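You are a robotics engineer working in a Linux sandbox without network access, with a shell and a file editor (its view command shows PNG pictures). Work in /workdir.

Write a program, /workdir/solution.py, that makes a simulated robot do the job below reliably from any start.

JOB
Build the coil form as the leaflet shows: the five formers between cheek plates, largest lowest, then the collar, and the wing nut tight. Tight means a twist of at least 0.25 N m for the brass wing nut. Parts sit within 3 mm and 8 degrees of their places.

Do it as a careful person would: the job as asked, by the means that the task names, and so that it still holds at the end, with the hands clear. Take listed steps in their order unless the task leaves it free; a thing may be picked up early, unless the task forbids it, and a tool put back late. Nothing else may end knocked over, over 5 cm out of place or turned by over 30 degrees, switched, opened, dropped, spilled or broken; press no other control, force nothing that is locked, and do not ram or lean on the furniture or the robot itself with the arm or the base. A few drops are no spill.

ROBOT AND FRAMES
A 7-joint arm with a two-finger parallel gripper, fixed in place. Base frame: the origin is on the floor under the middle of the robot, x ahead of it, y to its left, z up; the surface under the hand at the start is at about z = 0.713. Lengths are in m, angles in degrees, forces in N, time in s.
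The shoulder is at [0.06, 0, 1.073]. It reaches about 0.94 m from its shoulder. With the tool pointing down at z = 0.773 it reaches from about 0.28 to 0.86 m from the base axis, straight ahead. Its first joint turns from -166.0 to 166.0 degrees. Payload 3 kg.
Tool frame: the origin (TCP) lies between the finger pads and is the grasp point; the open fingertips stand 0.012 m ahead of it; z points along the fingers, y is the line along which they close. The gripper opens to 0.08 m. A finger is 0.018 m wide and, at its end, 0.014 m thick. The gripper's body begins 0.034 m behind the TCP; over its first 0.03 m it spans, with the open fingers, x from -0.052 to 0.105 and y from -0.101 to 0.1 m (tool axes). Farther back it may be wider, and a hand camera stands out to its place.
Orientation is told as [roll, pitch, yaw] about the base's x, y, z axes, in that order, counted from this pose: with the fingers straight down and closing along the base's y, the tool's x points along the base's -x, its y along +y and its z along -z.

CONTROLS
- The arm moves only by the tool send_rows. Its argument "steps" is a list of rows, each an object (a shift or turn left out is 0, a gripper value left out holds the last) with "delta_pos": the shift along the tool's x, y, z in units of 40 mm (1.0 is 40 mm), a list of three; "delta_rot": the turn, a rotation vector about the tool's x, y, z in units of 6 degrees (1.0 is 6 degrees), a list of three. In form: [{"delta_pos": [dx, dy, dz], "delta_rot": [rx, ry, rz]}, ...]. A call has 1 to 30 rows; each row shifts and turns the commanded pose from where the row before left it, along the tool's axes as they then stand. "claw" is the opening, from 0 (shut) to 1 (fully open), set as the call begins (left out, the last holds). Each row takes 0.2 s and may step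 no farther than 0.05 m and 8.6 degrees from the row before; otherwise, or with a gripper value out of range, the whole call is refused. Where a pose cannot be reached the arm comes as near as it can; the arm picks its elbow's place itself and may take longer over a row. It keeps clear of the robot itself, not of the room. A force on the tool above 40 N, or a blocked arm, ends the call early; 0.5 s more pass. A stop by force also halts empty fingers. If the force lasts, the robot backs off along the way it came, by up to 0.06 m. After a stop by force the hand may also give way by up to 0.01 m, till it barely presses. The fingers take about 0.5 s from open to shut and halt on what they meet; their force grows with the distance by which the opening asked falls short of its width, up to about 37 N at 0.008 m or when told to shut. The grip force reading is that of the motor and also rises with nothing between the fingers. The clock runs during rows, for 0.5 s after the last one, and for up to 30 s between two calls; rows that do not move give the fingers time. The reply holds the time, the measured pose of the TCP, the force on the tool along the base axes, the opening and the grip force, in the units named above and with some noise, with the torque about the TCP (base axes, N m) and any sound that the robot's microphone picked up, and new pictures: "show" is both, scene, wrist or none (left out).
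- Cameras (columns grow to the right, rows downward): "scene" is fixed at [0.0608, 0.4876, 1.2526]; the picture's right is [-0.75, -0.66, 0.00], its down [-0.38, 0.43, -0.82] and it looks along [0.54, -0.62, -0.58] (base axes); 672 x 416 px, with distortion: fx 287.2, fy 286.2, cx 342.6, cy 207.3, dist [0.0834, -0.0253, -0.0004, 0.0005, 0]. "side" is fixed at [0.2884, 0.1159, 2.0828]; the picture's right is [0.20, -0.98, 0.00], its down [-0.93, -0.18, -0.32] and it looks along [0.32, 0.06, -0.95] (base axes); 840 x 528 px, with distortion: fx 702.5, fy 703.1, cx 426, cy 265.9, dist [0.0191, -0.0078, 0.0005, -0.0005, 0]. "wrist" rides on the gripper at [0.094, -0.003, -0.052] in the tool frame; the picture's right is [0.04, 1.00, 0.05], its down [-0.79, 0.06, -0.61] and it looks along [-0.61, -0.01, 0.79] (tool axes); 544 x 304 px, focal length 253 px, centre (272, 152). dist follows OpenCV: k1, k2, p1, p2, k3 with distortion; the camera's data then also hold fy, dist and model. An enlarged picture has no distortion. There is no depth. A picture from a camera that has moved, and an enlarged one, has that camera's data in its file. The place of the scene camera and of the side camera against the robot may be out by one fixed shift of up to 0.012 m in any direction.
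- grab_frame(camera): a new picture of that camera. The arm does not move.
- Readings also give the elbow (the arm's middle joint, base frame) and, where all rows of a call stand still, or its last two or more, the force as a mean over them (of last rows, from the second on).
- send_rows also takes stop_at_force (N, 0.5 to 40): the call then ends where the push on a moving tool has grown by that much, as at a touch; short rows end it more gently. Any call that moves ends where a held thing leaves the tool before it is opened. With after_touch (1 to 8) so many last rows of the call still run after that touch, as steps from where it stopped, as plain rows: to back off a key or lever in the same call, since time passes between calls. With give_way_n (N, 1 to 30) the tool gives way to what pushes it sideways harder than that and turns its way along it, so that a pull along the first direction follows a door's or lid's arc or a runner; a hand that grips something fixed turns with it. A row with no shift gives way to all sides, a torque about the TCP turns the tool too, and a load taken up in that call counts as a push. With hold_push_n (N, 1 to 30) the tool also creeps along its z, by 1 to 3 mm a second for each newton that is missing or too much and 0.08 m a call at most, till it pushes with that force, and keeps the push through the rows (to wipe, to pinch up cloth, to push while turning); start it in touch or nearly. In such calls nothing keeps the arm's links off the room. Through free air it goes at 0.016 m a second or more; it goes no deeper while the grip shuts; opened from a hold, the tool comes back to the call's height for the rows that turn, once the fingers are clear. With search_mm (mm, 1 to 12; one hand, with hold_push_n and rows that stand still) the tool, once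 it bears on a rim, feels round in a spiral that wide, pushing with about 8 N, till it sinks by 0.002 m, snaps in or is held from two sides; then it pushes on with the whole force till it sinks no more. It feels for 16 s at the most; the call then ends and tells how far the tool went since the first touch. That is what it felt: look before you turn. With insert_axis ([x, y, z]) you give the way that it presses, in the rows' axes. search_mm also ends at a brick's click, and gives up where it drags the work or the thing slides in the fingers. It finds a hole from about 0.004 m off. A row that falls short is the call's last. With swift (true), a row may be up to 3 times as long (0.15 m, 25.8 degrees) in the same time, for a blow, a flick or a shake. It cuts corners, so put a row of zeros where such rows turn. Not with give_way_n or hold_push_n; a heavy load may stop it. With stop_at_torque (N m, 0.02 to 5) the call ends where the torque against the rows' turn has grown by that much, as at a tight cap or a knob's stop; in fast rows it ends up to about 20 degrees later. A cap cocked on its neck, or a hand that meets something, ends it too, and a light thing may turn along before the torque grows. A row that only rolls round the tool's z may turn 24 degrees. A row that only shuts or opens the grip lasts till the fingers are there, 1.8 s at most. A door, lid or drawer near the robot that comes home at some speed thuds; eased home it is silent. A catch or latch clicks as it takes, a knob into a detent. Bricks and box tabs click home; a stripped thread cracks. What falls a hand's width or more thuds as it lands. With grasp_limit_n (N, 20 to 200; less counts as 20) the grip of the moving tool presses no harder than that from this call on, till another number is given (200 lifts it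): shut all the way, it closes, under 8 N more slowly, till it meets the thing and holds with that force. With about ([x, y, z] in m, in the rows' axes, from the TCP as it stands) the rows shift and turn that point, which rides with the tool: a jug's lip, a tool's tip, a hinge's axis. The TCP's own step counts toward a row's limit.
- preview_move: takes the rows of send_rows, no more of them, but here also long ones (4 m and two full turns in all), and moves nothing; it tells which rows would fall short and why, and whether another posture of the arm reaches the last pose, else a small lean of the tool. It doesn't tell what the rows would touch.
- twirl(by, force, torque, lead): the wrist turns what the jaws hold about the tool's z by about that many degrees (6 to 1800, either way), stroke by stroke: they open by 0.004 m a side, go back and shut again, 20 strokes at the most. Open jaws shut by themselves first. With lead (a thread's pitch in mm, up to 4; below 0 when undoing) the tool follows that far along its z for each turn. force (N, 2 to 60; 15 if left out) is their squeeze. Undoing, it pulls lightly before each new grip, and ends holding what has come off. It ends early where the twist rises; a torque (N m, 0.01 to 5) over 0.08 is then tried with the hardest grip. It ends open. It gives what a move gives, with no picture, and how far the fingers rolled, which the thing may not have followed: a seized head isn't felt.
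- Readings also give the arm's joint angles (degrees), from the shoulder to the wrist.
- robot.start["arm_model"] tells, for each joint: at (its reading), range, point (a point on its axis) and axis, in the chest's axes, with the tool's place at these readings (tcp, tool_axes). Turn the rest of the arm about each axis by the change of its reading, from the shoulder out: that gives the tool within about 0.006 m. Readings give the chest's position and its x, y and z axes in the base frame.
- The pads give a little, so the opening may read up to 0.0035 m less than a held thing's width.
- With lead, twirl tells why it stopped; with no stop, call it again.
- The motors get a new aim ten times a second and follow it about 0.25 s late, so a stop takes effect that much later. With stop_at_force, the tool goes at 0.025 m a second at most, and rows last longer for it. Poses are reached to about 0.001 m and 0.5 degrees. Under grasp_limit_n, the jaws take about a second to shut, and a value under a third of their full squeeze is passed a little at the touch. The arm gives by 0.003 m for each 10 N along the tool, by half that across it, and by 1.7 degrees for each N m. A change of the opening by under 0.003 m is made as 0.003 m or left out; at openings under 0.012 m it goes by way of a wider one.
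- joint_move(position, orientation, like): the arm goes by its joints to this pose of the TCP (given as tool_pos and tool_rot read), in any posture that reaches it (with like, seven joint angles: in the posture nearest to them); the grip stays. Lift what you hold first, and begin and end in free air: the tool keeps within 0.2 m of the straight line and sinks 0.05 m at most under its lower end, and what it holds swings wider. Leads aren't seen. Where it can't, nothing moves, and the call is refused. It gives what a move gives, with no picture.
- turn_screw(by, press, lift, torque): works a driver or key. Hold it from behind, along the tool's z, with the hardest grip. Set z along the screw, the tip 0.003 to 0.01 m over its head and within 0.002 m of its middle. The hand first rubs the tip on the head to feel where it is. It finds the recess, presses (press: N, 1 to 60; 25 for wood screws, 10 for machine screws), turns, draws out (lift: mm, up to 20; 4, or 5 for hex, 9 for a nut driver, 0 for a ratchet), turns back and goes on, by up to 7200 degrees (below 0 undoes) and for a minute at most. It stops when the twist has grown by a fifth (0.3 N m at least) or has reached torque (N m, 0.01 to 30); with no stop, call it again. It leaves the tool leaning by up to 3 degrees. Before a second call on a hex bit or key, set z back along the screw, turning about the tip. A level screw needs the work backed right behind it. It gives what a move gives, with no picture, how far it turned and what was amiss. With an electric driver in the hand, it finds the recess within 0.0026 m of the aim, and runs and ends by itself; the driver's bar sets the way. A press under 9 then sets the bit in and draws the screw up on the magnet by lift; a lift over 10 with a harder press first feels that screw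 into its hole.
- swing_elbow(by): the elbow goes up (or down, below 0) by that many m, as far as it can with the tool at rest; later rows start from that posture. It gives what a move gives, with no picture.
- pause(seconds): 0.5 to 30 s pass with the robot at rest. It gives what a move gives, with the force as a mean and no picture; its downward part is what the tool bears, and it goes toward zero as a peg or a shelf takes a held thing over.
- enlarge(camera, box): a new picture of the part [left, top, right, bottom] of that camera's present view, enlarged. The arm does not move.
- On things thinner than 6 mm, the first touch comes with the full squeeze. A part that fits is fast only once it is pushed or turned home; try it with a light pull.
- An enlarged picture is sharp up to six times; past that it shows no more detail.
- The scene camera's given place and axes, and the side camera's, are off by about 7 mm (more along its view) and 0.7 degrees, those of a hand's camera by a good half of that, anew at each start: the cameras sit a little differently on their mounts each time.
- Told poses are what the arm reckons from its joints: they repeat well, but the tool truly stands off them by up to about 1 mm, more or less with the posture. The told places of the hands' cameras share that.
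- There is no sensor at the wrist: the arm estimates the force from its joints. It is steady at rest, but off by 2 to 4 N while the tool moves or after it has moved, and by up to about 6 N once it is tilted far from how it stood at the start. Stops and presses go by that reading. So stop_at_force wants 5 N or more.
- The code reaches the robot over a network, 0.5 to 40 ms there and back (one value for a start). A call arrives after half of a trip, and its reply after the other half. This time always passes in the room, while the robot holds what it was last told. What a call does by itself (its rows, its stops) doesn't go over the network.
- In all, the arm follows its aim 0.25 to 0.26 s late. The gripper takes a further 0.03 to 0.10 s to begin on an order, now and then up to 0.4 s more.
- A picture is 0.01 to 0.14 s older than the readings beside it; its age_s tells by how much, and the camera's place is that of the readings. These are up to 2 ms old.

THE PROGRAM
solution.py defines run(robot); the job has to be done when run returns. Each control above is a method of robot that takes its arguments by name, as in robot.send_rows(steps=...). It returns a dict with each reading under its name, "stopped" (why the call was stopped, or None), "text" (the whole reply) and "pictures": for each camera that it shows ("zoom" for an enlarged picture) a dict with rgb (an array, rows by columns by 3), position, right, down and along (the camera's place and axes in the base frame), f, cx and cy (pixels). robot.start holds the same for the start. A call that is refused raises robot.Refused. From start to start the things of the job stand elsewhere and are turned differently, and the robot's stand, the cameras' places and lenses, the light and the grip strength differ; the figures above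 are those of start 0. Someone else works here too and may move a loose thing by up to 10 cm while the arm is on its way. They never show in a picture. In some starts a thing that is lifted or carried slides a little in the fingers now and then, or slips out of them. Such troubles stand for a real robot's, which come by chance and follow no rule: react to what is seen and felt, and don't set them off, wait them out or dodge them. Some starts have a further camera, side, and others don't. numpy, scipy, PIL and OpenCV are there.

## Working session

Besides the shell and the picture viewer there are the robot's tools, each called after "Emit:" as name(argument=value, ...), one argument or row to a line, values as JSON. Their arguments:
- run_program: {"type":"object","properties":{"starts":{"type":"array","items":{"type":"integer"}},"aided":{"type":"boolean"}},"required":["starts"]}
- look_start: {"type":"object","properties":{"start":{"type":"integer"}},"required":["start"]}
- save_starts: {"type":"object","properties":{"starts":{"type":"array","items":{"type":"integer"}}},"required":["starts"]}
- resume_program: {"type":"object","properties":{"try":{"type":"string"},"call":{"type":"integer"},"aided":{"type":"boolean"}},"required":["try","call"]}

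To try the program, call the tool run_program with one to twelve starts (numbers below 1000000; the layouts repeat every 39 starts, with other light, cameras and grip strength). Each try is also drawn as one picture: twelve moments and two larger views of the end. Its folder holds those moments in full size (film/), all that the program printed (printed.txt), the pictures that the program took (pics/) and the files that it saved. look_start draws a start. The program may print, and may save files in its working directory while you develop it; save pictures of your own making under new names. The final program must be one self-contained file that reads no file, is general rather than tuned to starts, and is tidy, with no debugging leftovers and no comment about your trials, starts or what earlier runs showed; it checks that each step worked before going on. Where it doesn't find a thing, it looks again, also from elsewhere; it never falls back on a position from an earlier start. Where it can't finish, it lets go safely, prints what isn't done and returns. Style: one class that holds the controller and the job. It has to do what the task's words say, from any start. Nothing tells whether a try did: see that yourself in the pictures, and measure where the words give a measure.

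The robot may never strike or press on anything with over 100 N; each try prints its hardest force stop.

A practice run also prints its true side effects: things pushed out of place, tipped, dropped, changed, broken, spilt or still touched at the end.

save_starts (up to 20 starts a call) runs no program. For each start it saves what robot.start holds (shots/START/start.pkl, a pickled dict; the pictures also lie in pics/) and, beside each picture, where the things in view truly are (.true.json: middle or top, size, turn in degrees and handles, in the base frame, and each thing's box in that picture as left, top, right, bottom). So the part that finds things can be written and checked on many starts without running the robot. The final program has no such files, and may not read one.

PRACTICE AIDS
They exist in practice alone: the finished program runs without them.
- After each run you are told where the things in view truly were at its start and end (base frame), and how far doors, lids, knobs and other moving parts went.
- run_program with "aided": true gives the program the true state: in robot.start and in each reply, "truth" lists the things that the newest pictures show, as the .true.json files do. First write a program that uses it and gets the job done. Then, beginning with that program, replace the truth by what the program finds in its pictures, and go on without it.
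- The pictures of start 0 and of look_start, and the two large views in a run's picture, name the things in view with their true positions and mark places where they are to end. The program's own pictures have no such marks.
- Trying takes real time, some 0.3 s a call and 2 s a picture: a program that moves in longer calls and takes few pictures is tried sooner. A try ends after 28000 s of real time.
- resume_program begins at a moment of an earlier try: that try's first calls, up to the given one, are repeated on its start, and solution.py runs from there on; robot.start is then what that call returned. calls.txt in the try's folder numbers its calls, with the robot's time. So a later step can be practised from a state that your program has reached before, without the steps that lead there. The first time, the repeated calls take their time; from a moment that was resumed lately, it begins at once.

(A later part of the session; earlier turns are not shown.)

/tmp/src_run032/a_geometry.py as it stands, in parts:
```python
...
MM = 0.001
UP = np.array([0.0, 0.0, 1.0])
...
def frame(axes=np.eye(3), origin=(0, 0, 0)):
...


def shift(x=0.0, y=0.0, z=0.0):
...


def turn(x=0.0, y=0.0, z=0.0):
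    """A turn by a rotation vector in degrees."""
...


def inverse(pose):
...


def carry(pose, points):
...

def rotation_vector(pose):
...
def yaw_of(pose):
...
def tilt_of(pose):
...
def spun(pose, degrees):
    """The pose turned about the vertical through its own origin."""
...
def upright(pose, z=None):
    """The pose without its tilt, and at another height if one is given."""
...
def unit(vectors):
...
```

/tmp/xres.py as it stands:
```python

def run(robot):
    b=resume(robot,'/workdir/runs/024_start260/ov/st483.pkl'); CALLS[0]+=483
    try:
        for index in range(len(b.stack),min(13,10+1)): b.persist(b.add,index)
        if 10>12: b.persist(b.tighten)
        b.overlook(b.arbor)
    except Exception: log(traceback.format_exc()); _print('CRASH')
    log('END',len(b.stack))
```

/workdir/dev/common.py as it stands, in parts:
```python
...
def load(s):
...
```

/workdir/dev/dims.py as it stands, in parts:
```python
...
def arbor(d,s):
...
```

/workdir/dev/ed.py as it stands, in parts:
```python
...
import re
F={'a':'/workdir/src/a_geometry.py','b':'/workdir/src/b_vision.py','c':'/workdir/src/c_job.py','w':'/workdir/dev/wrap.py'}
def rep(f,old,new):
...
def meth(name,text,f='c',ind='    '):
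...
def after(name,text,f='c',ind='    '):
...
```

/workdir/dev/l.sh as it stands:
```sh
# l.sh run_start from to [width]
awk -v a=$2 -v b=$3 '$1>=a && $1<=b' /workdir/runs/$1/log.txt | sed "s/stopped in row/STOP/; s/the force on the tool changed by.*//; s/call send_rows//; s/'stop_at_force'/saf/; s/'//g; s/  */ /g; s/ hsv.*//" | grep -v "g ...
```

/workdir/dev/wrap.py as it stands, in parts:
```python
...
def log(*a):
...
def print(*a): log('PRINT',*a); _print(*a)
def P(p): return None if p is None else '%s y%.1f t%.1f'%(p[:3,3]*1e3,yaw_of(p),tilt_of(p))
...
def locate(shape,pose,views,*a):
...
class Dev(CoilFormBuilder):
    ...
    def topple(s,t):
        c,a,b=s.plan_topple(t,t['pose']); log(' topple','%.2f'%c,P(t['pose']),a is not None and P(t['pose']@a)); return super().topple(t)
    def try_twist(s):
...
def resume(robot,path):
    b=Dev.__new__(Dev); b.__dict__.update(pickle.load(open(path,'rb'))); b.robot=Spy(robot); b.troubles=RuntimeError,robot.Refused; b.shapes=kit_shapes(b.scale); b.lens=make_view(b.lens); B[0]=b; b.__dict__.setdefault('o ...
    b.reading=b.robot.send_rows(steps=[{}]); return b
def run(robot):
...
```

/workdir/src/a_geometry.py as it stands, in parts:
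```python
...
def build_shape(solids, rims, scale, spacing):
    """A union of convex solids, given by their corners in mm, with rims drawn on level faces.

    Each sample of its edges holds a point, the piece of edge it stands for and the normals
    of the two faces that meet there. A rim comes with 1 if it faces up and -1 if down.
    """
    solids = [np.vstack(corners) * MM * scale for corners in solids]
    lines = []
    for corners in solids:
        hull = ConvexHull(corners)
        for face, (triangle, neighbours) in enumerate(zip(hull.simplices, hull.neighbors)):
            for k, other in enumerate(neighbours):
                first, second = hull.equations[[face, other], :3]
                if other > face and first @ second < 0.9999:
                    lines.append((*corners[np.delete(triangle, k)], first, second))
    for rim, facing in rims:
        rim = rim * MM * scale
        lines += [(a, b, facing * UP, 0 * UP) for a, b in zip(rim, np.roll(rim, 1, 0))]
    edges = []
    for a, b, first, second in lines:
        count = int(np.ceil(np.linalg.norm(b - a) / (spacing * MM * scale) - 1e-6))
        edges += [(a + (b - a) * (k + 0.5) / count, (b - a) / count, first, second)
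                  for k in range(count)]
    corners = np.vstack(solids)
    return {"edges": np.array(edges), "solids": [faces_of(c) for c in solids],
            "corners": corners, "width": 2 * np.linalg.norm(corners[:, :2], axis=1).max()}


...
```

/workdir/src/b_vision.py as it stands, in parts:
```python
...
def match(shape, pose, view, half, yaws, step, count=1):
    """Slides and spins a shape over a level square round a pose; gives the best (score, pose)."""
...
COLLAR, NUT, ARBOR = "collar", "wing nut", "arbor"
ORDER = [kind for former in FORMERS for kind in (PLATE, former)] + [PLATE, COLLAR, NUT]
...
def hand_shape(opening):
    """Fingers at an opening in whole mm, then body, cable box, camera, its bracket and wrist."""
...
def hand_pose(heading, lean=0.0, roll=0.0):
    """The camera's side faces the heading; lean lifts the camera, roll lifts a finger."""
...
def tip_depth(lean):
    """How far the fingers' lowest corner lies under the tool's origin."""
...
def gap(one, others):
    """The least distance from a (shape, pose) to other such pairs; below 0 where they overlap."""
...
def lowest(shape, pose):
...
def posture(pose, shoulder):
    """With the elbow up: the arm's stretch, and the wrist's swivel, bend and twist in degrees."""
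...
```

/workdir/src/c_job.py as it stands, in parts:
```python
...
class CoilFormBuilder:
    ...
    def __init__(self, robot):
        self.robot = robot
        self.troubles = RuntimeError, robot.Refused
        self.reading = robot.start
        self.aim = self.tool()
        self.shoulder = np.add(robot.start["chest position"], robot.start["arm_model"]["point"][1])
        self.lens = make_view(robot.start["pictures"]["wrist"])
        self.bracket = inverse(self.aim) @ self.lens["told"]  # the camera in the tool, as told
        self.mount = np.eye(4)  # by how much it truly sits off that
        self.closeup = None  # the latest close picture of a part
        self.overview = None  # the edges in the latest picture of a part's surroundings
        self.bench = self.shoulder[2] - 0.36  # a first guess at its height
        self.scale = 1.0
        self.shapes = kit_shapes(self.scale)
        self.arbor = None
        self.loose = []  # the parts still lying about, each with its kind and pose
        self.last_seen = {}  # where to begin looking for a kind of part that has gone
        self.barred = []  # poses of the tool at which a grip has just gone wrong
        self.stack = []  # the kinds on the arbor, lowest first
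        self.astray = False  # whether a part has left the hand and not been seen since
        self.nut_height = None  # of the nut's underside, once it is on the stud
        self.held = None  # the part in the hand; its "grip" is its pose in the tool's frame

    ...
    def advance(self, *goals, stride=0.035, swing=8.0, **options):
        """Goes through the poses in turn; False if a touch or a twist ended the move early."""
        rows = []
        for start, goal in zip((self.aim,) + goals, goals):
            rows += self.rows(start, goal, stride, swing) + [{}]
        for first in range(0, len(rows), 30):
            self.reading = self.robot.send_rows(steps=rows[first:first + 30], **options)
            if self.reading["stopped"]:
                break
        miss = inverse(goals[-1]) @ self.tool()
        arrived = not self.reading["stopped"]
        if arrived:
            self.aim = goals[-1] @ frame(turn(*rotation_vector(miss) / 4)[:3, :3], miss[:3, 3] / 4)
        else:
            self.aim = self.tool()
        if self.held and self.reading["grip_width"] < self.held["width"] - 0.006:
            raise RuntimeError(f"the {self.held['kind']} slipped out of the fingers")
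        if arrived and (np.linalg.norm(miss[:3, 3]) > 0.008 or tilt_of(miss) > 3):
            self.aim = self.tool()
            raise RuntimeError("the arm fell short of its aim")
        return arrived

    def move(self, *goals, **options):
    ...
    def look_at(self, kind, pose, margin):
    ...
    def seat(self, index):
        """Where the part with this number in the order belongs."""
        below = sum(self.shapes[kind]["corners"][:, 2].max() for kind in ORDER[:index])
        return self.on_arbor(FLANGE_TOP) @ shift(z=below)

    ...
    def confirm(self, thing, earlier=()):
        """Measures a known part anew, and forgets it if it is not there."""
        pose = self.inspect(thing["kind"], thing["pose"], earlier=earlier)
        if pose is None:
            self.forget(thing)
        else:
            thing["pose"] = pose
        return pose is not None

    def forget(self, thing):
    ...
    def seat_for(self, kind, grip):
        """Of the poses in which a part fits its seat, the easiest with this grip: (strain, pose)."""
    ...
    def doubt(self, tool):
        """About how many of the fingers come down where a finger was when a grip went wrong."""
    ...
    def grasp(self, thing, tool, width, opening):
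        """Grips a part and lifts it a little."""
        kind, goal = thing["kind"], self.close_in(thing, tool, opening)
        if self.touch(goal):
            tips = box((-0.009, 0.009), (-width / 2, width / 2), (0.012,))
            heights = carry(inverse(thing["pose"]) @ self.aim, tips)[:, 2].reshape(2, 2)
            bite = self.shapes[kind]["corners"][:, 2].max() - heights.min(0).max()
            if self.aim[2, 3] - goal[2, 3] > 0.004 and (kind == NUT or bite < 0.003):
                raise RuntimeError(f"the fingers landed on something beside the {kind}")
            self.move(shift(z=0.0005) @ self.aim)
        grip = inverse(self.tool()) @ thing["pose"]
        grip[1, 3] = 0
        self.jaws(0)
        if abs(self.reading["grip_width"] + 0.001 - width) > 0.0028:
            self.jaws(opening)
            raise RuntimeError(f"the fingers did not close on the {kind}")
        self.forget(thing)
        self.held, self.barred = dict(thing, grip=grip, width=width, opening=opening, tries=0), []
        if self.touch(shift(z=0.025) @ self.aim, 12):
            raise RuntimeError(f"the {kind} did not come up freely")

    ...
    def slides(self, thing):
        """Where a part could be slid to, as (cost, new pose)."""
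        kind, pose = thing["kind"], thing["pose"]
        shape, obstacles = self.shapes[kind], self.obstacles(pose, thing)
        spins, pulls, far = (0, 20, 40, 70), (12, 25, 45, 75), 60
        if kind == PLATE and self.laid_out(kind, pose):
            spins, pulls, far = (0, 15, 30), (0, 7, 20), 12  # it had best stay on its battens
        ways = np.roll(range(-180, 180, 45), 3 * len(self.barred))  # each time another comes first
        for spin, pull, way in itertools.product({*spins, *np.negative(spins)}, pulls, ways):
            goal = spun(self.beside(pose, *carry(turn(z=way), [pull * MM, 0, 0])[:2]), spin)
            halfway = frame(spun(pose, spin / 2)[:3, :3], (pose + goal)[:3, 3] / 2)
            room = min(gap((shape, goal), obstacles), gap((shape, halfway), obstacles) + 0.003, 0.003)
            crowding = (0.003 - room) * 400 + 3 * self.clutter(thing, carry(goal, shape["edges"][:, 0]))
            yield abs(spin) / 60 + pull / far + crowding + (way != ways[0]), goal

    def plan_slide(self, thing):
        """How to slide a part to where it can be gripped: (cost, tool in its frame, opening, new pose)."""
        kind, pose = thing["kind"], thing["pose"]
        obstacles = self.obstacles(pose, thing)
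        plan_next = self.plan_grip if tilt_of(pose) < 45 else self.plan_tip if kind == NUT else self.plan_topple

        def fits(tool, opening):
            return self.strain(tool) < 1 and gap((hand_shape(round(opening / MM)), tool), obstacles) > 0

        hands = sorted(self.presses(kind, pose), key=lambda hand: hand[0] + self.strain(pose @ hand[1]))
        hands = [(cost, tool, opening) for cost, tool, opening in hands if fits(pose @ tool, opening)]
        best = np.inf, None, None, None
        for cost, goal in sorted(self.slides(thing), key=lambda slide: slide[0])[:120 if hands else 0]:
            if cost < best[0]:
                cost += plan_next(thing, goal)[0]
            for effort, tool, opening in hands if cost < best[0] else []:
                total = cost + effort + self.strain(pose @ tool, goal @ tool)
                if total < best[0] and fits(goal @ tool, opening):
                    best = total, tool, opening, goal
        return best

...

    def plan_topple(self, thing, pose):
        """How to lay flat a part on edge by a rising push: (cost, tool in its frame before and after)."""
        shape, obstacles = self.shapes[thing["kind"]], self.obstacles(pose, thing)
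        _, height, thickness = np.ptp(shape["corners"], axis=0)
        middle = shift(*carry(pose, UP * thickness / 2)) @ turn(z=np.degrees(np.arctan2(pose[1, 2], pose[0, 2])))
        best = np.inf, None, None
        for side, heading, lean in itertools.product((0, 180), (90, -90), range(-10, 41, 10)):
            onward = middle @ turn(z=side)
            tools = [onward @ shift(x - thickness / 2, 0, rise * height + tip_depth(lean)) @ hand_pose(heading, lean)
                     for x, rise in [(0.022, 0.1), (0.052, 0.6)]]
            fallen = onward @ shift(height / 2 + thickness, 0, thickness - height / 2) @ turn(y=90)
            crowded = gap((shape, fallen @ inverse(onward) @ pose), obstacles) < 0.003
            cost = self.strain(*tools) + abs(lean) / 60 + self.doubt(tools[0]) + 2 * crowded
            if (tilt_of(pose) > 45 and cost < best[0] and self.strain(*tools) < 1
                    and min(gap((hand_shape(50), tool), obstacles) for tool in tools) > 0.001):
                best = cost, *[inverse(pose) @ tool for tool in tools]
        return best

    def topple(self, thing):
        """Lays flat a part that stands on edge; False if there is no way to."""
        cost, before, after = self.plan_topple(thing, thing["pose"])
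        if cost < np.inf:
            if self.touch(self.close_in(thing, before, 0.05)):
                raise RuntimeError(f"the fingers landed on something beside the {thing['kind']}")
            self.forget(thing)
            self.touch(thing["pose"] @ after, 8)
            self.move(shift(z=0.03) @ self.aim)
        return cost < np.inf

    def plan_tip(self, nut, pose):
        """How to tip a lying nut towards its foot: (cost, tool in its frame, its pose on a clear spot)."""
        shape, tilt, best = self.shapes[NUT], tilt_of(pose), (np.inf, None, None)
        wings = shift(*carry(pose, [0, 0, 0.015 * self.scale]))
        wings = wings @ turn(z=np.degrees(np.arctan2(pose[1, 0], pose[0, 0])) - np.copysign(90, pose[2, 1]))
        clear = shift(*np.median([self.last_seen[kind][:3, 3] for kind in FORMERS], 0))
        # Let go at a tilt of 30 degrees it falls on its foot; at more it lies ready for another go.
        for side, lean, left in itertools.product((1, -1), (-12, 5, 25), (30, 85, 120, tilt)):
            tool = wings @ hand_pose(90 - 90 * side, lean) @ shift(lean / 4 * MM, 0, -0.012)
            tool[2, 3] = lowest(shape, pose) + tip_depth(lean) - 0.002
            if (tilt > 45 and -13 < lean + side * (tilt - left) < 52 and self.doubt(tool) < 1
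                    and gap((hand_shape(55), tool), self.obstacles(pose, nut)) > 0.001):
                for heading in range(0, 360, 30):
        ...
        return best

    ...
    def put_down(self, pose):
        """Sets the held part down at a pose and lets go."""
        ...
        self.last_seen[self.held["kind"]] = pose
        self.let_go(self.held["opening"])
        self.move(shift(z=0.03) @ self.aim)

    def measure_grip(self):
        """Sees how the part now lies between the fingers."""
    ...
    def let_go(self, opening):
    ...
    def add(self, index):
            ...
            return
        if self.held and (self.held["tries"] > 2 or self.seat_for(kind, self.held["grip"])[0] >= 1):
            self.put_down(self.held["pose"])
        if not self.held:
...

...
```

View /workdir/runs/038_start316/film.png

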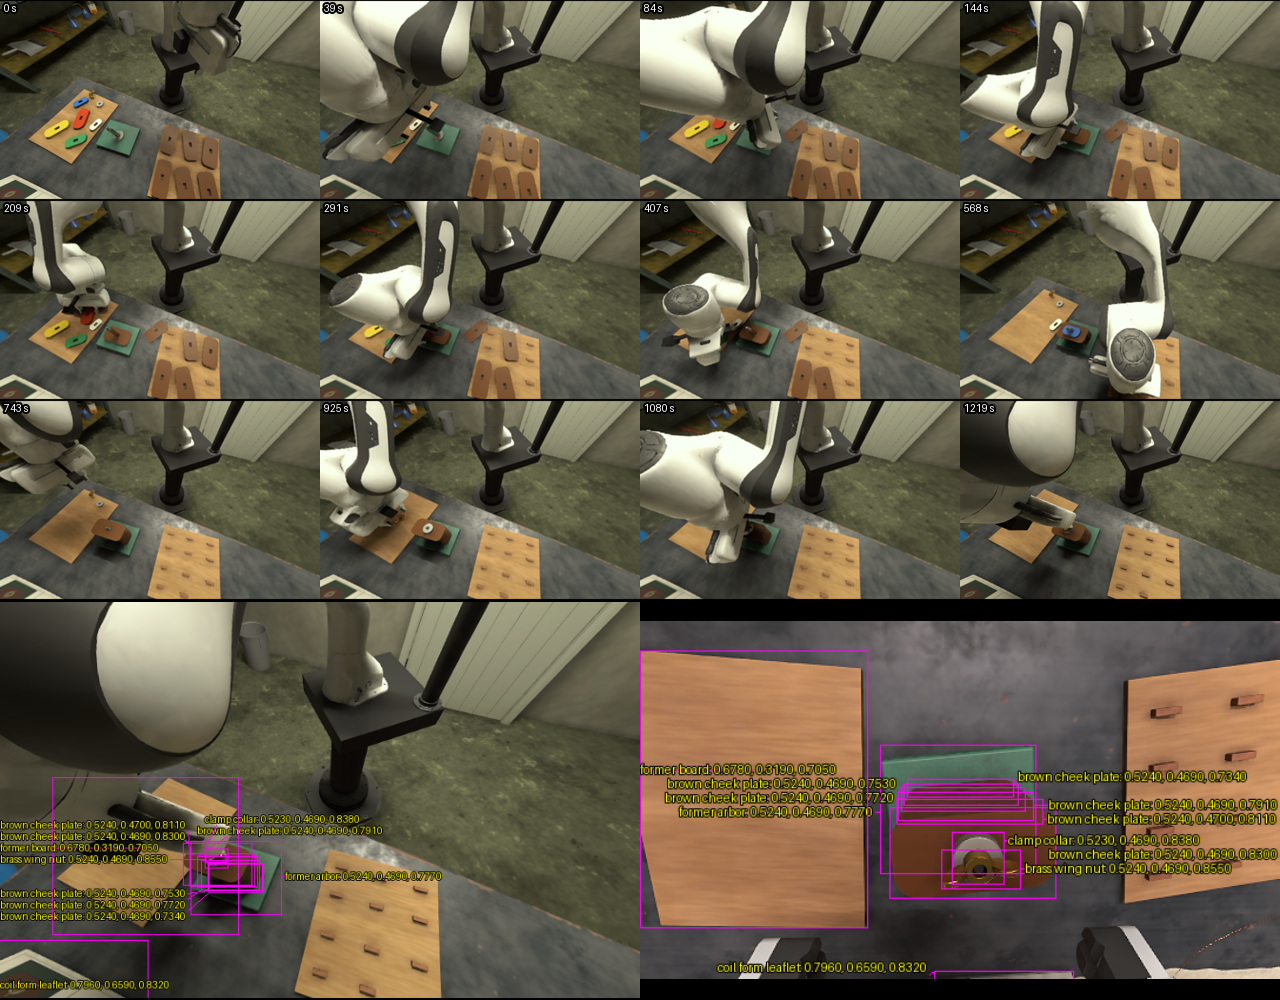

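```bash
cd /workdir && ls runs/038_start316 runs/038_start316/film && grep -n -i "stop" runs/038_start316/calls.txt | grep -v stop_at | head; sed -n 1,5p runs/038_start316/calls.txt | cut -c1-250; cat runs/038_start316/printed.txt; cp -r src /tmp/src_run038
```

```text
runs/038_start316:
calls.txt
film
film.png
pics
printed.txt
solution.py

runs/038_start316/film:
00_0s.png
01_39s.png
02_84s.png
03_144s.png
04_209s.png
05_291s.png
06_407s.png
07_568s.png
08_743s.png
09_925s.png
10_1080s.png
11_1219s.png
1 3.2 s send_rows
2 3.2 s grab_frame
3 4.7 s enlarge
4 7.3 s send_rows
5 7.3 s grab_frame
Trying again: the cheek plate slipped out of the fingers.
Trying again: the red former is not where it was.
Trying again: the fingers landed on something beside the wing nut.
Trying again: the wing nut is not where it was.
The coil form is built and the wing nut is tight.
```

```bash
cd /workdir && grep -n "TRUTH" runs/036_start287/log.txt | sed -E "s/^[0-9]+:([0-9]+ [0-9]+).*\('former', ([0-9]+, [0-9]+, 7[789][0-9], [-0-9.]+).*/\1 \2/" | cut -c1-80 | tail -20; sh dev/l.sh 036_start287 1815 1900 220 | grep -v "fit" | head -50
```

```text
929 1133 373, 527, 792, 112.0
1182 1353 373, 527, 792, 112.0
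1320 1513 373, 527, 792, 112.0
1458 1684 373, 527, 792, 112.0
1615 1819 373, 527, 792, 112.0
1720 1934 373, 527, 792, 112.0
1953 2174 441, 497, 792, 153.0
1816 2001 nutc 8 6.0s [[264.3 587.4 734.4] y164.1 t90.0, [199.7 489.7 734.4] y-62.4 t90.0, [262.2 579.4 734.4] y-14.9 t90.0, [200.3 433.5 734.4] y99.6 t90.0]
1820 2001 survey [235.8 442.2] missing {wing nut: 1}
1823 2010 topple inf [234.4 443.2 724.8] y91.4 t26.8 False
1823 2010 drag 4.70 [234.4 443.2 724.8] y91.4 t26.8 to [304.2 415.8 724.8] y51.4 t26.8 tool [-0. 11.9 26.8] y-91.2 t176.7 0.029165798989443083 18.0s
1826 2038 {saf: 12} [235.8 443.6 798.7] F [2.3, 0.0, -0.6] Tz -0.12 w 0.0293 q7 40.8 
1828 2041 {saf: 12} [236.4 443.2 772. ] F [0.2, -0.8, 0.9] Tz -0.08 w 0.0293 q7 40.1 
1834 2048 {saf: 7.0} [236.7 444. 752.1] F [1.6, 0.7, 3.4] Tz -0.14 w 0.0293 q7 38.9 STOP 8: 
1835 2053 {saf: 25} [298.3 413.6 748.9] F [-13.1, -3.1, 0.4] Tz 0.11 w 0.0293 q7 42.8 
1853 2060 nutc 8 6.4s [[175.6 497.8 726.4] y47.9 t85.4, [265.6 567. 734.4] y166.7 t90.0, [174.5 495.8 734.4] y34.3 t90.0, [ 92.3 489.4 734.4] y52.1 t90.0]
1857 2060 survey [234.7 443.7] missing {wing nut: 1}
1873 2072 nutc 8 6.0s [[267.2 569.5 728.7] y162.9 t86.0, [176.4 438. 734.4] y36.4 t90.0, [202.5 490.4 734.4] y-52.1 t90.0, [216.7 407.5 734.4] y116.7 t90.0]
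1877 2072 survey [248.5 439.6] missing {wing nut: 1}
1880 2081 drag 4.52 [249.9 441.6 716.8] y90.8 t0.0 to [266.5 399.8 716.8] y90.8 t0.0 tool [-2.1 3.8 28.7] y-60.8 t160.0 0.034596704525028804 16.7s
1883 2107 {saf: 12} [246.7 439.9 790.5] F [0.6, 0.5, 1.3] Tz -0.1 w 0.0348 q7 33.4 
1885 2110 {saf: 12} [246.7 439.9 763.9] F [-0.1, 1.3, 1.8] Tz -0.04 w 0.0348 q7 34.0 
1888 2114 {saf: 7.0} [247. 440.3 745. ] F [-0.5, 0.6, -0.1] Tz -0.3 w 0.0348 q7 34.4 STOP 8: 
1889 2118 {saf: 25} [262.1 397.8 744.5] F [-0.9, 1.0, 6.9] Tz -0.26 w 0.0347 q7 30.8 
```

```bash
cd /workdir && grep -n -A3 "if kind == COLLAR:" /tmp/src_run032/c_job.py | head -8; for d in runs/024_start25[4-9]; do echo $d; awk '/ADD 11/{f=1} /ADD 12/{f=0} f' $d/log.txt | grep -E "grasp|measure_grip|stop_at_force': 8" | sed "s/stopped in row.*//; s/call send_rows//; s/  */ /g" | cut -c1-190; done
```

```text
344:        if kind == COLLAR:
345-            pose = pose @ turn(z=-yaw_of(pose))
346-        clear = score > (0.54 if kind == NUT else 0.64)
347-        return pose if clear and lowest(self.shapes[kind], pose) > self.arbor[2, 3] - 0.008 else None
--
462:        elif kind == COLLAR:
463-            width = 32 * size
464-            ways = [(abs(lean - 10) / 60, end, 0.002, lean) for end in range(0, 360, 20) for lean in (0, 10, 25)]
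runs/024_start254
460 609 grasp collar [425.3 334.7 726.1] y0.0 t0.0 tool [ 1.5 1.3 14.9] y40.0 t170.0 open 12.0 fall 0 [460.8 1.6 29.6 1. ]
477 634 fit 100 measure_grip collar 0.90 d [-0.2 -0.4 1.3] [ 0. -0. -1.8] share 1.00
479 637 {'stop_at_force': 8} [344.6 481. 853.5] F [0.3, 1.0, 1.6] Tz 0.14 w 0.0286 q7 -19.6 
runs/024_start255
495 606 grasp collar [399.4 228.7 714.8] y-0.0 t0.0 tool [ 1.5 1.3 14.9] y40.0 t170.0 open 10.2 fall 0 [381.4 3.2 18.9 -3. ]
511 630 fit 103 measure_grip collar 0.89 d [-0.4 -0.1 0. ] [ 0. -0. 2.6] share 1.00
513 634 {'stop_at_force': 8} [353.8 422.4 844.4] F [0.6, -1.0, -0.9] Tz 0.12 w 0.0289 q7 -4.4 
runs/024_start256
579 751 grasp collar [420.5 331.1 713.4] y-0.0 t0.0 tool [ 1.5 1.3 14.9] y40.0 t170.0 open 12.0 fall 0 [458.3 1.7 27.7 1. ]
595 776 fit 132 measure_grip collar 0.86 d [-0.2 0.1 -0. ] [ 0. -0. 2.] share 1.00
597 780 {'stop_at_force': 8} [360.2 514.3 854.7] F [0.3, -0.6, 1.0] Tz 0.15 w 0.0323 q7 -16.4 
runs/024_start257
497 669 grasp collar [525.1 317.1 710.9] y0.0 t0.0 tool [ 1.9 -0.7 14.9] y-20.0 t170.0 open 12.0 fall 0 [517.9 16. 31.1 39. ]
518 700 fit 108 measure_grip collar 0.86 d [ 0.3 0.4 -0. ] [-0. -0. -4.3] share 1.00
520 706 {'stop_at_force': 8} [531.9 575.8 863.7] F [-1.5, -0.1, 0.8] Tz -0.14 w 0.031 q7 -157.1 
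522 708 {'stop_at_force': 8} [532.9 576.6 864.7] F [-2.1, 0.5, 1.4] Tz -0.06 w 0.031 q7 -157.2 
525 713 {'stop_at_force': 8} [531.4 575.4 847.6] F [-0.6, 3.5, 0.9] Tz 0.04 w 0.031 q7 -156.6 
runs/024_start258
508 649 grasp collar [393.6 318.9 721.4] y-0.0 t0.0 tool [ 1.5 1.3 14.9] y40.0 t170.0 open 12.0 fall 0 [429.2 0.8 25.4 3. ]
526 676 fit 111 measure_grip collar 0.87 d [-0.2 -0.1 0. ] [ 0. -0. 2.1] share 1.00
528 680 {'stop_at_force': 8} [412. 535.3 859.2] F [-0.7, 0.2, -0.7] Tz 0.21 w 0.0311 q7 -13.1 
runs/024_start259
441 584 grasp collar [693.6 9.6 713.2] y0.0 t0.0 tool [ 0.3 -2. 14.9] y-80.0 t170.0 open 12.0 fall 0 [571.3 17.3 33.8 65. ]
458 612 fit 96 measure_grip collar 0.91 d [0. 0. 0.] [ 0. -0. 0.2] share 1.00
460 618 {'stop_at_force': 8} [697.8 266. 850.5] F [0.5, 0.6, 1.1] Tz 0.18 w 0.0311 q7 -83.6 
```

```bash
cd /workdir && cat > /tmp/c1.py <<'X'
import sys,pickle,glob,re
exec(open('/workdir/src/a_geometry.py').read()+open('/workdir/src/b_vision.py').read())
for d in sorted(glob.glob('/workdir/runs/02[14]_*')):
    L=open(d+'/log.txt').read().split('\n')
    for i,l in enumerate(L):
        if 'measure_grip collar' in l:
            n=int(l.split()[3]); kind,pose,p,views,s,tool=pickle.load(open(d+'/ov/%03d.pkl'%n,'rb'))
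            q=[m.split('q7')[1].split()[0] for m in L[i+1:i+5] if "force': 8" in m]
            print(d[-8:],'expected yaw %.0f'%yaw_of(pose),'twist at look %.0f'%posture(tool,np.array([.06,0,1.073]))[3],'q7 at insertion',q)
X
python /tmp/c1.py
```

```text
start196 expected yaw 32 twist at look 3 q7 at insertion ['-27.2', '-26.8']
start198 expected yaw 112 twist at look -3 q7 at insertion ['-67.7', '-68.0', '-65.2']
start200 expected yaw 79 twist at look -1 q7 at insertion ['-49.0']
start201 expected yaw 12 twist at look -3 q7 at insertion ['-14.4']
start202 expected yaw 47 twist at look -3 q7 at insertion ['-42.2']
start203 expected yaw 26 twist at look -1 q7 at insertion ['-20.8']
start205 expected yaw 54 twist at look 3 q7 at insertion ['-39.2']
start208 expected yaw 64 twist at look 5 q7 at insertion ['-46.9']
start211 expected yaw 113 twist at look -3 q7 at insertion ['-101.1']
start212 expected yaw 64 twist at look -1 q7 at insertion ['-50.5']
start213 expected yaw 41 twist at look 1 q7 at insertion ['-27.0']
start214 expected yaw 52 twist at look 1 q7 at insertion ['-39.5']
start254 expected yaw 17 twist at look 3 q7 at insertion ['-19.6']
start255 expected yaw 7 twist at look 7 q7 at insertion ['-4.4']
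start256 expected yaw 18 twist at look 1 q7 at insertion ['-16.4']
start257 expected yaw 122 twist at look -47 q7 at insertion ['-157.1', '-157.2', '-156.6']
start258 expected yaw 13 twist at look 3 q7 at insertion ['-13.1']
start259 expected yaw 101 twist at look 1 q7 at insertion ['-83.6']
start260 expected yaw 88 twist at look -1 q7 at insertion ['-96.1']
start261 expected yaw 39 twist at look 15 q7 at insertion ['-13.7']
start263 expected yaw 68 twist at look 5 q7 at insertion ['-55.8']
start264 expected yaw 93 twist at look 5 q7 at insertion ['-72.1']
start265 expected yaw 12 twist at look -1 q7 at insertion ['-10.9']
start266 expected yaw 56 twist at look -5 q7 at insertion ['-42.9']
```

```bash
cd /workdir/dev && cat > /tmp/e1.py <<'X'
import sys; sys.path.insert(0,'/workdir/dev')
from ed import *
meth('inspect','''
    def inspect(self, kind, expected, half=0.012, spin=12, earlier=()):
        """Takes a close look at a part expected near a pose; gives its exact pose or None."""
        self.closeup = self.look_at(kind, expected, half)
        yaws = [0] if kind == COLLAR else range(-spin, spin + 1, 3)
        score, pose = locate(self.shapes[kind], expected, [self.closeup, *earlier], half, yaws)
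        if kind == COLLAR:  # it is round, so that any spin fits
            pose = pose @ turn(z=-yaw_of(inverse(expected) @ pose))
        clear = score > (0.54 if kind == NUT else 0.64)
        return pose if clear and lowest(self.shapes[kind], pose) > self.arbor[2, 3] - 0.008 else None
''')
rep('a','''            "corners": corners, "width": 2 * np.linalg.norm(corners[:, :2], axis=1).max()}''',
'''            "corners": corners, "height": corners[:, 2].max(),
            "width": 2 * np.linalg.norm(corners[:, :2], axis=1).max()}''')
rep('c','''sum(self.shapes[kind]["corners"][:, 2].max() for kind in ORDER[:index])''','''sum(self.shapes[kind]["height"] for kind in ORDER[:index])''')
rep('c','''bite = self.shapes[kind]["corners"][:, 2].max() - heights''','''bite = self.shapes[kind]["height"] - heights''')
rep('c','''        grip[1, 3] = 0
''','''        grip[1, 3] = -grip[1, 2] * self.shapes[kind]["height"] / 2  # the fingers centre it
''')
rep('c','''        self.forget(thing)
        self.held, self.barred = dict''','''        self.forget(thing)
        self.homes.setdefault(kind, thing["pose"])
        self.held, self.barred = dict''')
rep('c','''        self.barred = []  # poses''','''        self.homes = {}  # where each kind of part was first picked up
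        self.barred = []  # poses''')
rep('c','''np.median([self.last_seen[kind][:3, 3] for kind in FORMERS], 0)''','''np.median([self.homes[kind][:3, 3] for kind in FORMERS], 0)''')
after('spun','''
def between(start, goal, share):
    """The pose so far along the shortest way from one pose to another."""
    step = inverse(start) @ goal
    return start @ frame(turn(*rotation_vector(step) * share)[:3, :3], step[:3, 3] * share)
''','a','')
rep('c','''        if arrived:
            self.aim = goals[-1] @ frame(turn(*rotation_vector(miss) / 4)[:3, :3], miss[:3, 3] / 4)
        else:
            self.aim = self.tool()
''','''        self.aim = between(goals[-1], self.tool(), 0.25) if arrived else self.tool()
''')
rep('c','''            halfway = frame(spun(pose, spin / 2)[:3, :3], (pose + goal)[:3, 3] / 2)
''','''            halfway = between(pose, goal, 0.5)
''')
rep('c','''                if total < best[0] and fits(goal @ tool, opening):
''','''                path = (between(pose, goal, share) @ tool for share in (1, 0.75, 0.5, 0.25))
                if total < best[0] and all(fits(step, opening) for step in path):
''')
meth('plan_topple','''
    def plan_topple(self, thing, pose):
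        """How to take a part that stands on edge by its faces: (cost, tool in the part's frame)."""
        length, width, thickness = np.ptp(self.shapes[thing["kind"]]["corners"], axis=0)
        ridge = shift(*carry(pose, unit(pose[2, :3] * [1, 1, 0]) * width / 2 + UP * thickness / 2))
        ridge = ridge @ turn(z=np.degrees(np.arctan2(-pose[0, 2], pose[1, 2])))
        obstacles, best = self.obstacles(pose, thing), (np.inf, None)
        for end, lean, back in itertools.product((0, 180), range(-10, 41, 10), (0, (length - width) / 2)):
            tool = ridge @ turn(z=end) @ shift(-back, 0, tip_depth(lean) - 0.011) @ hand_pose(0, lean)
            cost = self.strain(tool) + self.doubt(tool) + abs(lean) / 60 + back * 20
            if (tilt_of(pose) > 45 and cost < best[0] and self.strain(tool) < 1
                    and gap((hand_shape(30), tool), obstacles) > 0.001):
                best = cost, inverse(pose) @ tool
        return best

    def leaning(self, kind, grip):
        """A pose at its first place from which a part held by its faces lies down flat."""
        shape, home = self.shapes[kind], self.homes[kind]
        obstacles, ground, choices = self.obstacles(home), lowest(shape, home), []
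        for spin, lean, roll, fall in itertools.product(range(0, 360, 30), (0, 25), (35, -35), (0, 0.012, 0.025)):
            flat = spun(upright(home, ground), spin)
            pose = flat @ hand_pose(0, lean, roll) @ frame(grip[:3, :3]) @ shift(z=-shape["height"] / 2)
            pose = shift(z=ground + fall - lowest(shape, pose)) @ pose
            hand = hand_shape(30), pose @ inverse(grip)
            room = min(gap(hand, obstacles), lowest(*hand) - ground, gap((shape, flat), obstacles) / 2, 0.005)
            strain = self.strain(hand[1])
            choices.append((strain + 10 * (strain >= 1) + fall * 30 - room * 400, pose))
        return min(choices, key=lambda choice: choice[0])[1]
''')
meth('topple','''
    def topple(self, thing):
        """Lays flat a part that stands on edge; False if there is no way to."""
        cost, tool = self.plan_topple(thing, thing["pose"])
        if cost < np.inf:
            self.grasp(thing, tool, self.shapes[thing["kind"]]["height"], 0.028)
            self.put_down(self.leaning(thing["kind"], self.held["grip"]))
        return cost < np.inf
''')
rep('c','''        self.let_go(self.held["opening"])
        self.move(shift(z=0.03) @ self.aim)
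''','''        self.let_go(self.held["opening"])
        drawn_back = self.aim @ shift(z=-0.015)
        self.move(drawn_back, shift(z=0.02) @ drawn_back, stride=0.008)
''')
rep('c','''        if self.held and (self.held["tries"] > 2 or self.seat_for(kind, self.held["grip"])[0] >= 1):
''','''        if self.held and (self.held["tries"] > 2 or tilt_of(self.held["pose"]) > 45
                          or self.seat_for(kind, self.held["grip"])[0] >= 1):
''')
rep('w','''        c,a,b=s.plan_topple(t,t['pose']); log(' topple','%.2f'%c,P(t['pose']),a is not None and P(t['pose']@a)); return super().topple(t)''',
'''        c,a=s.plan_topple(t,t['pose']); log(' topple','%.2f'%c,P(t['pose']),a is not None and P(t['pose']@a)); return super().topple(t)
    def leaning(s,k,g):
        t0=time.process_time(); p=super().leaning(k,g); log(' leaning',P(p),'home',P(s.homes[k]),'tool',P(p@inverse(g)),'fall %.0f'%((lowest(s.shapes[k],p)-s.homes[k][2,3])*1e3),'%.1fs'%(time.process_time()-t0)); return p''')
rep('w','''    b.reading=b.robot.send_rows(steps=[{}]); return b''','''    if 'homes' not in b.__dict__:
        import re
        b.homes={}
        for l in open(os.path.dirname(os.path.dirname(path))+'/log.txt'):
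            m=re.match(r'(\\d+) \\d+ +grasp ([a-z ]+) \\[([^\\]]*)\\] y(\\S+)',l)
            if m and int(m[1])<int(os.path.basename(path)[2:-4]): b.homes.setdefault(m[2],shift(*np.array(m[3].split(),float)*MM)@turn(z=float(m[4])))
    b.reading=b.robot.send_rows(steps=[{}]); return b''')
X
python /tmp/e1.py && cd .. && sh dev/mk.sh dev/wrap.py dev/xres.py && sed -n '/def plan_slide/,/return best/p' src/c_job.py
```

```text
    def plan_slide(self, thing):
        """How to slide a part to where it can be gripped: (cost, tool in its frame, opening, new pose)."""
        kind, pose = thing["kind"], thing["pose"]
        obstacles = self.obstacles(pose, thing)
        plan_next = self.plan_grip if tilt_of(pose) < 45 else self.plan_tip if kind == NUT else self.plan_topple

        def fits(tool, opening):
            return self.strain(tool) < 1 and gap((hand_shape(round(opening / MM)), tool), obstacles) > 0

        hands = sorted(self.presses(kind, pose), key=lambda hand: hand[0] + self.strain(pose @ hand[1]))
        hands = [(cost, tool, opening) for cost, tool, opening in hands if fits(pose @ tool, opening)]
        best = np.inf, None, None, None
        for cost, goal in sorted(self.slides(thing), key=lambda slide: slide[0])[:120 if hands else 0]:
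            if cost < best[0]:
                cost += plan_next(thing, goal)[0]
            for effort, tool, opening in hands if cost < best[0] else []:
                total = cost + effort + self.strain(pose @ tool, goal @ tool)
                path = (between(pose, goal, share) @ tool for share in (1, 0.75, 0.5, 0.25))
                if total < best[0] and all(fits(step, opening) for step in path):
                    best = total, tool, opening, goal
        return best
```

Emit:
resume_program(
  try="032_start287",
  call=710,
  aided=true,
)

```text
start 287: the program ran to its end; ended at 1032 s after 77 calls; force stops 0; side effects: none; picture: runs/039_start287/film.png
truly, at the start (base frame, m): former arbor middle [0.373, 0.527, 0.792], turned 112.0 degrees; brown cheek plate middle [0.018, 0.469, 0.737], turned 25.0 degrees; red coil former middle [0.646, 0.458, 0.732], turned -40.0 degrees; brown cheek plate middle [0.106, 0.469, 0.737], turned -160.0 degrees; yellow coil former middle [0.698, 0.573, 0.732], turned 30.0 degrees; brown cheek plate middle [0.195, 0.475, 0.737], turned -2.0 degrees; green coil former middle [0.554, 0.588, 0.732], turned -4.0 degrees; brown cheek plate middle [0.007, 0.598, 0.737], turned -176.0 degrees; blue coil former middle [0.714, 0.442, 0.732], turned 145.0 degrees; brown cheek plate middle [0.095, 0.605, 0.737], turned 16.0 degrees; white coil former middle [0.549, 0.488, 0.732], turned 177.0 degrees; brown cheek plate middle [0.184, 0.609, 0.737], turned 16.0 degrees; clamp collar middle [0.567, 0.381, 0.73], turned -84.0 degrees; brass wing nut middle [0.675, 0.364, 0.736], turned 72.0 degrees; cheek board middle [0.102, 0.538, 0.725], turned 2.0 degrees
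truly, at the end (base frame, m): former arbor middle [0.373, 0.527, 0.792], turned 112.0 degrees; brown cheek plate middle [0.373, 0.527, 0.788], turned -68.0 degrees; brown cheek plate middle [0.373, 0.527, 0.807], turned 113.0 degrees; brown cheek plate middle [0.373, 0.527, 0.749], turned -68.0 degrees; brown cheek plate middle [0.299, 0.606, 0.731], turned 167.0 degrees; brown cheek plate middle [0.373, 0.527, 0.768], turned -68.0 degrees; white coil former middle [0.373, 0.527, 0.836], turned -68.0 degrees; brown cheek plate middle [0.373, 0.527, 0.826], turned -67.0 degrees; clamp collar middle [0.567, 0.381, 0.73], turned -84.0 degrees; brass wing nut middle [0.675, 0.364, 0.736], turned 72.0 degrees; cheek board middle [0.102, 0.538, 0.725], turned 2.0 degrees; former board middle [0.632, 0.501, 0.72], turned -2.0 degrees; coil form leaflet middle [0.432, 0.88, 0.845], turned -6.0 degrees
```

```bash
cd /workdir && sh dev/l.sh 039_start287 700 900 200 | head -60
```

```text
711 928 ADD 9 white former real 1 cpu 1
717 932 fit 1 check_arbor arbor 0.76 d [ 0.2 -0.2 0. ] [-0. 0. -0.1] 
718 932 fit 2 accept white 0.00 d [0. 0. 0.] [ 0. 0. -0.] 
719 932 fit 3 trace_part white 0.00 d [0. 0. 0.] [ 0. 0. -0.] 
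720 932 fit 4 trace_part white 0.00 d [0. 0. 0.] [ 0. 0. -0.] 
721 932 fit 5 trace_part white 0.27 d [ 45.9 -31. -0. ] [ -0. -0. -29.] 
724 936 fit 6 sift white 0.28 d [ 5.3 3.6 -0.6] [-0. 0. 0.] 
725 936 fit 7 sift white 0.30 d [10.4 8. -8.5] [-0. -0. -2.1] 
726 936 fit 8 sift white 0.37 d [ 9.2 -0.2 0. ] [-0. -0. 1.3] 
727 936 fit 9 sift white 0.39 d [ 3.8 -7.1 -12.9] [-6.8 -5.1 3.1] 
728 936 fit 10 sift white 0.35 d [ 3.8 3.7 -0. ] [-0. 0. 8.7] 
729 936 fit 11 sift white 0.30 d [ 1.8 -1. -0. ] [-0. 0. 2.9] 
730 936 fit 12 sift white 0.50 d [-0.8 2.2 -0. ] [0. 0. 2.5] 
731 936 fit 13 sift white 0.26 d [ 0.6 0. -0. ] [-0. -0. -2.1] 
732 936 fit 14 sift white 0.98 d [ 0.9 -0.1 -7.1] [-0. -0. 1.3] share 1.00
732 936 survey [485.9 473.9] missing {}
734 942 survey [411.8 394.3] missing {}
735 942 fit 15 confirm white 0.92 d [-0.5 -0.8 0. ] [ 0. 0. -0.] share 1.00
737 944 fit 16 confirm white 0.93 d [ 0.6 0.6 -2.2] [0. 0. 0.] share 1.00
737 944 topple 0.17 [411.9 394.1 730.3] y78.6 t90.0 [418.8 392.4 747. ] y76.3 t170.0
737 944 grasp white former [411.9 394.1 730.3] y78.6 t90.0 tool [ 0. 16.7 7.2] y-0.0 t90.0 open 13.7 fall 0 [489.3 8.1 32.6 -21. ]
739 953 {saf: 12} [418.4 393.1 792.1] F [-0.3, 1.1, 0.3] Tz -0.11 w 0.0281 q7 -20.9 
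740 953 fit 17 confirm white 0.95 d [-0.1 0.5 0. ] [ 0. -0. -0.1] share 1.00
741 955 {saf: 12} [419. 394. 765.6] F [-1.0, 1.1, -0.1] Tz 0.01 w 0.0281 q7 -20.3 
745 961 {saf: 7.0} [418.8 392.9 747.4] F [-0.5, 0.4, 0.6] Tz -0.15 w 0.0281 q7 -20.0 
746 962 {claw: 0.0} [418.8 392.9 747.4] F [-0.4, 0.3, 0.9] Tz -0.14 w 0.0137 q7 -20.0 
747 964 {saf: 12} [418.9 393.1 772.2] F [-0.6, 0.3, 0.1] Tz -0.23 w 0.0137 q7 -20.3 
747 964 leaning [544.5 491.2 759.4] y-140.3 t125.0 home [549.4 488. 725.3] y87.0 t0.0 tool [555.9 480.3 769. ] y57.0 t145.0 fall 12 1.1s
749 976 {saf: 10} [556.1 479.8 787.6] F [1.5, -0.1, -0.4] Tz -0.07 w 0.0137 q7 -38.4 
750 978 {saf: 6} [556.1 479.8 765.7] F [0.5, -0.1, -0.7] Tz 0.03 w 0.0137 q7 -39.0 
755 984 fit 18 sift white 0.98 d [-0.4 -0.2 0. ] [ 0. -0. -0.3] share 1.00
755 984 survey [544.5 491.2] missing {}
757 987 survey [565.1 488. ] missing {}
758 987 fit 19 confirm white 0.99 d [0.2 0.1 0. ] [ 0. -0. -0.2] share 1.00
760 989 fit 20 confirm white 0.98 d [-0.1 -0. 0. ] [ 0. -0. 0.2] share 1.00
760 989 grasp white former [565.1 488.1 725.3] y54.8 t0.0 tool [ 4. -0. 13.5] y-0.0 t180.0 open 12.0 fall 0 [631.3 0.4 40.4 -11. ]
762 997 {saf: 12} [567.6 491.1 782.6] F [-0.8, 0.7, 1.2] Tz -0.11 w 0.0406 q7 -12.3 
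763 997 fit 21 confirm white 0.98 d [-0.1 0. 0. ] [ 0. -0. -0.] share 1.00
764 1000 {saf: 12} [567.5 491.2 755.4] F [-1.0, 0.5, -0.2] Tz -0.11 w 0.0406 q7 -12.3 
766 1003 {saf: 7.0} [567.6 491.5 738.1] F [-0.2, -0.4, -0.5] Tz 0.04 w 0.0406 q7 -12.2 
767 1005 {claw: 0.0} [567.6 491.4 738.2] F [-0.1, -0.4, -0.5] Tz 0.04 w 0.0282 q7 -12.2 
768 1007 {saf: 12} [567.5 491.3 762.9] F [-0.3, 1.7, -2.0] Tz -0.19 w 0.0282 q7 -12.1 
774 1012 fit 22 check_arbor arbor 0.78 d [-0. -0. -0.] [-0. 0. -0.] 
776 1014 fit 23 measure_grip white 0.86 d [-0.6 -0.1 -0. ] [-0. 0. 0.3] share 1.00
778 1018 {saf: 8} [377.7 529.5 864. ] F [-0.7, 1.1, 0.2] Tz 0.0 w 0.0282 q7 34.2 
780 1020 fit 24 measure_grip white 0.93 d [ 0.4 -0.1 -0. ] [-0. 0. -0.5] share 1.00
782 1024 fit 25 measure_grip white 0.88 d [ 0.5 -0. 0. ] [-0. 0. -0.2] share 1.00
783 1026 {saf: 8} [377.3 528.5 843.1] F [-4.4, -0.6, 2.3] Tz 0.03 w 0.0282 q7 34.5 
786 1029 fit 26 accept white 0.98 d [ 0.1 -0.1 0. ] [ 0. -0. -0.3] share 1.00
787 1032 END 10
```

Emit:
resume_program(
  try="032_start289",
  call=821,
  aided=true,
)

```text
start 289: the program ran to its end; ended at 1263 s after 113 calls; force stops 0; side effects: none; picture: runs/040_start289/film.png
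truly, at the start (base frame, m): former arbor middle [0.527, 0.56, 0.794], turned 143.0 degrees; brown cheek plate middle [0.181, 0.672, 0.739], turned 129.0 degrees; red coil former middle [0.781, 0.303, 0.734], turned -93.0 degrees; brown cheek plate middle [0.239, 0.609, 0.739], turned 136.0 degrees; yellow coil former middle [0.688, 0.345, 0.734], turned -112.0 degrees; brown cheek plate middle [0.304, 0.545, 0.739], turned -79.0 degrees; green coil former middle [0.773, 0.428, 0.734], turned 16.0 degrees; brown cheek plate middle [0.29, 0.775, 0.739], turned -51.0 degrees; blue coil former middle [0.674, 0.288, 0.734], turned 75.0 degrees; brown cheek plate middle [0.344, 0.71, 0.739], turned 133.0 degrees; white coil former middle [0.629, 0.394, 0.734], turned 94.0 degrees; brown cheek plate middle [0.409, 0.648, 0.739], turned -62.0 degrees; clamp collar middle [0.585, 0.35, 0.732], turned -168.0 degrees; brass wing nut middle [0.598, 0.278, 0.738], turned -94.0 degrees
truly, at the end (base frame, m): former arbor middle [0.527, 0.56, 0.794], turned 143.0 degrees; brown cheek plate middle [0.527, 0.56, 0.771], turned 143.0 degrees; brown cheek plate middle [0.527, 0.559, 0.829], turned 143.0 degrees; brown cheek plate middle [0.361, 0.533, 0.73], turned -85.0 degrees; brown cheek plate middle [0.527, 0.56, 0.79], turned -37.0 degrees; brown cheek plate middle [0.528, 0.56, 0.751], turned 143.0 degrees; white coil former middle [0.528, 0.56, 0.839], turned 142.0 degrees; brown cheek plate middle [0.527, 0.56, 0.809], turned -37.0 degrees; clamp collar middle [0.583, 0.351, 0.732], turned -168.0 degrees; brass wing nut middle [0.595, 0.28, 0.738], turned -95.0 degrees; former board middle [0.703, 0.354, 0.722], turned -72.0 degrees; cheek board middle [0.295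, 0.66, 0.727], turned -45.0 degrees; coil form leaflet middle [0.773, 0.737, 0.843], turned -43.0 degrees
```

```bash
cd /workdir && sh dev/l.sh 040_start289 800 1000 200 | grep -E "topple|leaning|grasp|PRINT|STOP|END|drag|survey"
```

```text
835 1106 survey [568.4 369.9] missing {}
847 1113 survey [568.4 369.9] missing {}
849 1117 survey [561.6 383.6] missing {}
852 1119 topple 0.00 [561.6 383.8 741.9] y-155.4 t90.0 [566.6 378.6 757.2] y44.0 t180.0
852 1119 grasp white former [561.6 383.8 741.9] y-155.4 t90.0 tool [ 0. 15.3 7.2] y180.0 t90.0 open 13.7 fall 0 [555.1 0.2 31.3 -7. ]
860 1136 leaning [634.2 390.6 759.5] y63.7 t124.9 home [628.9 393.2 727.5] y3.9 t0.0 tool [620.9 397. 768.1] y-116.1 t145.0 fall 12 1.0s
879 1167 survey [634.2 390.6] missing {}
881 1172 survey [630.8 387.9] missing {}
884 1174 topple 0.00 [630.6 388.1 741.9] y-141.0 t90.0 [636.4 384. 757.2] y55.2 t180.0
884 1174 grasp white former [630.6 388.1 741.9] y-141.0 t90.0 tool [ 0. 15.3 7.2] y180.0 t90.0 open 13.7 fall 0 [614.2 0.6 39.4 -21. ]
892 1192 leaning [628.5 399.1 759.4] y-175.9 t124.9 home [628.9 393.2 727.5] y3.9 t0.0 tool [629.2 384.5 767.8] y3.9 t145.0 fall 12 1.0s
901 1214 survey [628.5 399.1] missing {}
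903 1216 survey [635.2 390.6] missing {}
906 1218 grasp white former [634.8 390.6 727.6] y1.9 t0.0 tool [-4. 0. 14.9] y-180.0 t170.0 open 12.0 fall 0 [ 591.7 11.9 25.3 -137. ]
934 1263 END 10
```

Emit:
resume_program(
  try="032_start282",
  call=480,
  aided=true,
)

```text
start 282: the program ran to its end; ended at 703 s after 81 calls; force stops 0; side effects: none; picture: runs/041_start282/film.png
truly, at the start (base frame, m): former arbor middle [0.35, 0.504, 0.791], turned -75.0 degrees; brown cheek plate middle [0.074, 0.747, 0.738], turned -67.0 degrees; red coil former middle [0.542, 0.326, 0.735], turned -22.0 degrees; brown cheek plate middle [0.124, 0.672, 0.738], turned 134.0 degrees; yellow coil former middle [0.656, 0.305, 0.735], turned -144.0 degrees; brown cheek plate middle [0.168, 0.598, 0.738], turned -30.0 degrees; green coil former middle [0.542, 0.419, 0.735], turned -75.0 degrees; brown cheek plate middle [0.2, 0.814, 0.738], turned -84.0 degrees; blue coil former middle [0.59, 0.251, 0.735], turned -148.0 degrees; brown cheek plate middle [0.245, 0.741, 0.738], turned -72.0 degrees; white coil former middle [0.478, 0.349, 0.735], turned 35.0 degrees; brown cheek plate middle [0.29, 0.672, 0.738], turned 97.0 degrees; clamp collar middle [0.464, 0.258, 0.733], turned 137.0 degrees; brass wing nut middle [0.478, 0.223, 0.737], turned -8.0 degrees; cheek board middle [0.18, 0.706, 0.728], turned -59.0 degrees
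truly, at the end (base frame, m): former arbor middle [0.35, 0.504, 0.791], turned -75.0 degrees; brown cheek plate middle [0.349, 0.504, 0.751], turned 104.0 degrees; red coil former middle [0.35, 0.504, 0.76], turned -75.0 degrees; brown cheek plate middle [0.35, 0.504, 0.769], turned -76.0 degrees; yellow coil former middle [0.35, 0.504, 0.778], turned -75.0 degrees; brown cheek plate middle [0.349, 0.504, 0.787], turned -75.0 degrees; green coil former middle [0.349, 0.504, 0.797], turned -76.0 degrees; brown cheek plate middle [0.2, 0.814, 0.738], turned -84.0 degrees; blue coil former middle [0.35, 0.504, 0.815], turned -76.0 degrees; brown cheek plate middle [0.245, 0.741, 0.738], turned -72.0 degrees; white coil former middle [0.478, 0.349, 0.735], turned 35.0 degrees; brown cheek plate middle [0.349, 0.504, 0.806], turned -75.0 degrees; clamp collar middle [0.464, 0.258, 0.733], turned 137.0 degrees; brass wing nut middle [0.48, 0.223, 0.737], turned -8.0 degrees; cheek board middle [0.18, 0.706, 0.728], turned -59.0 degrees; former board middle [0.564, 0.325, 0.724], turned -40.0 degrees
```

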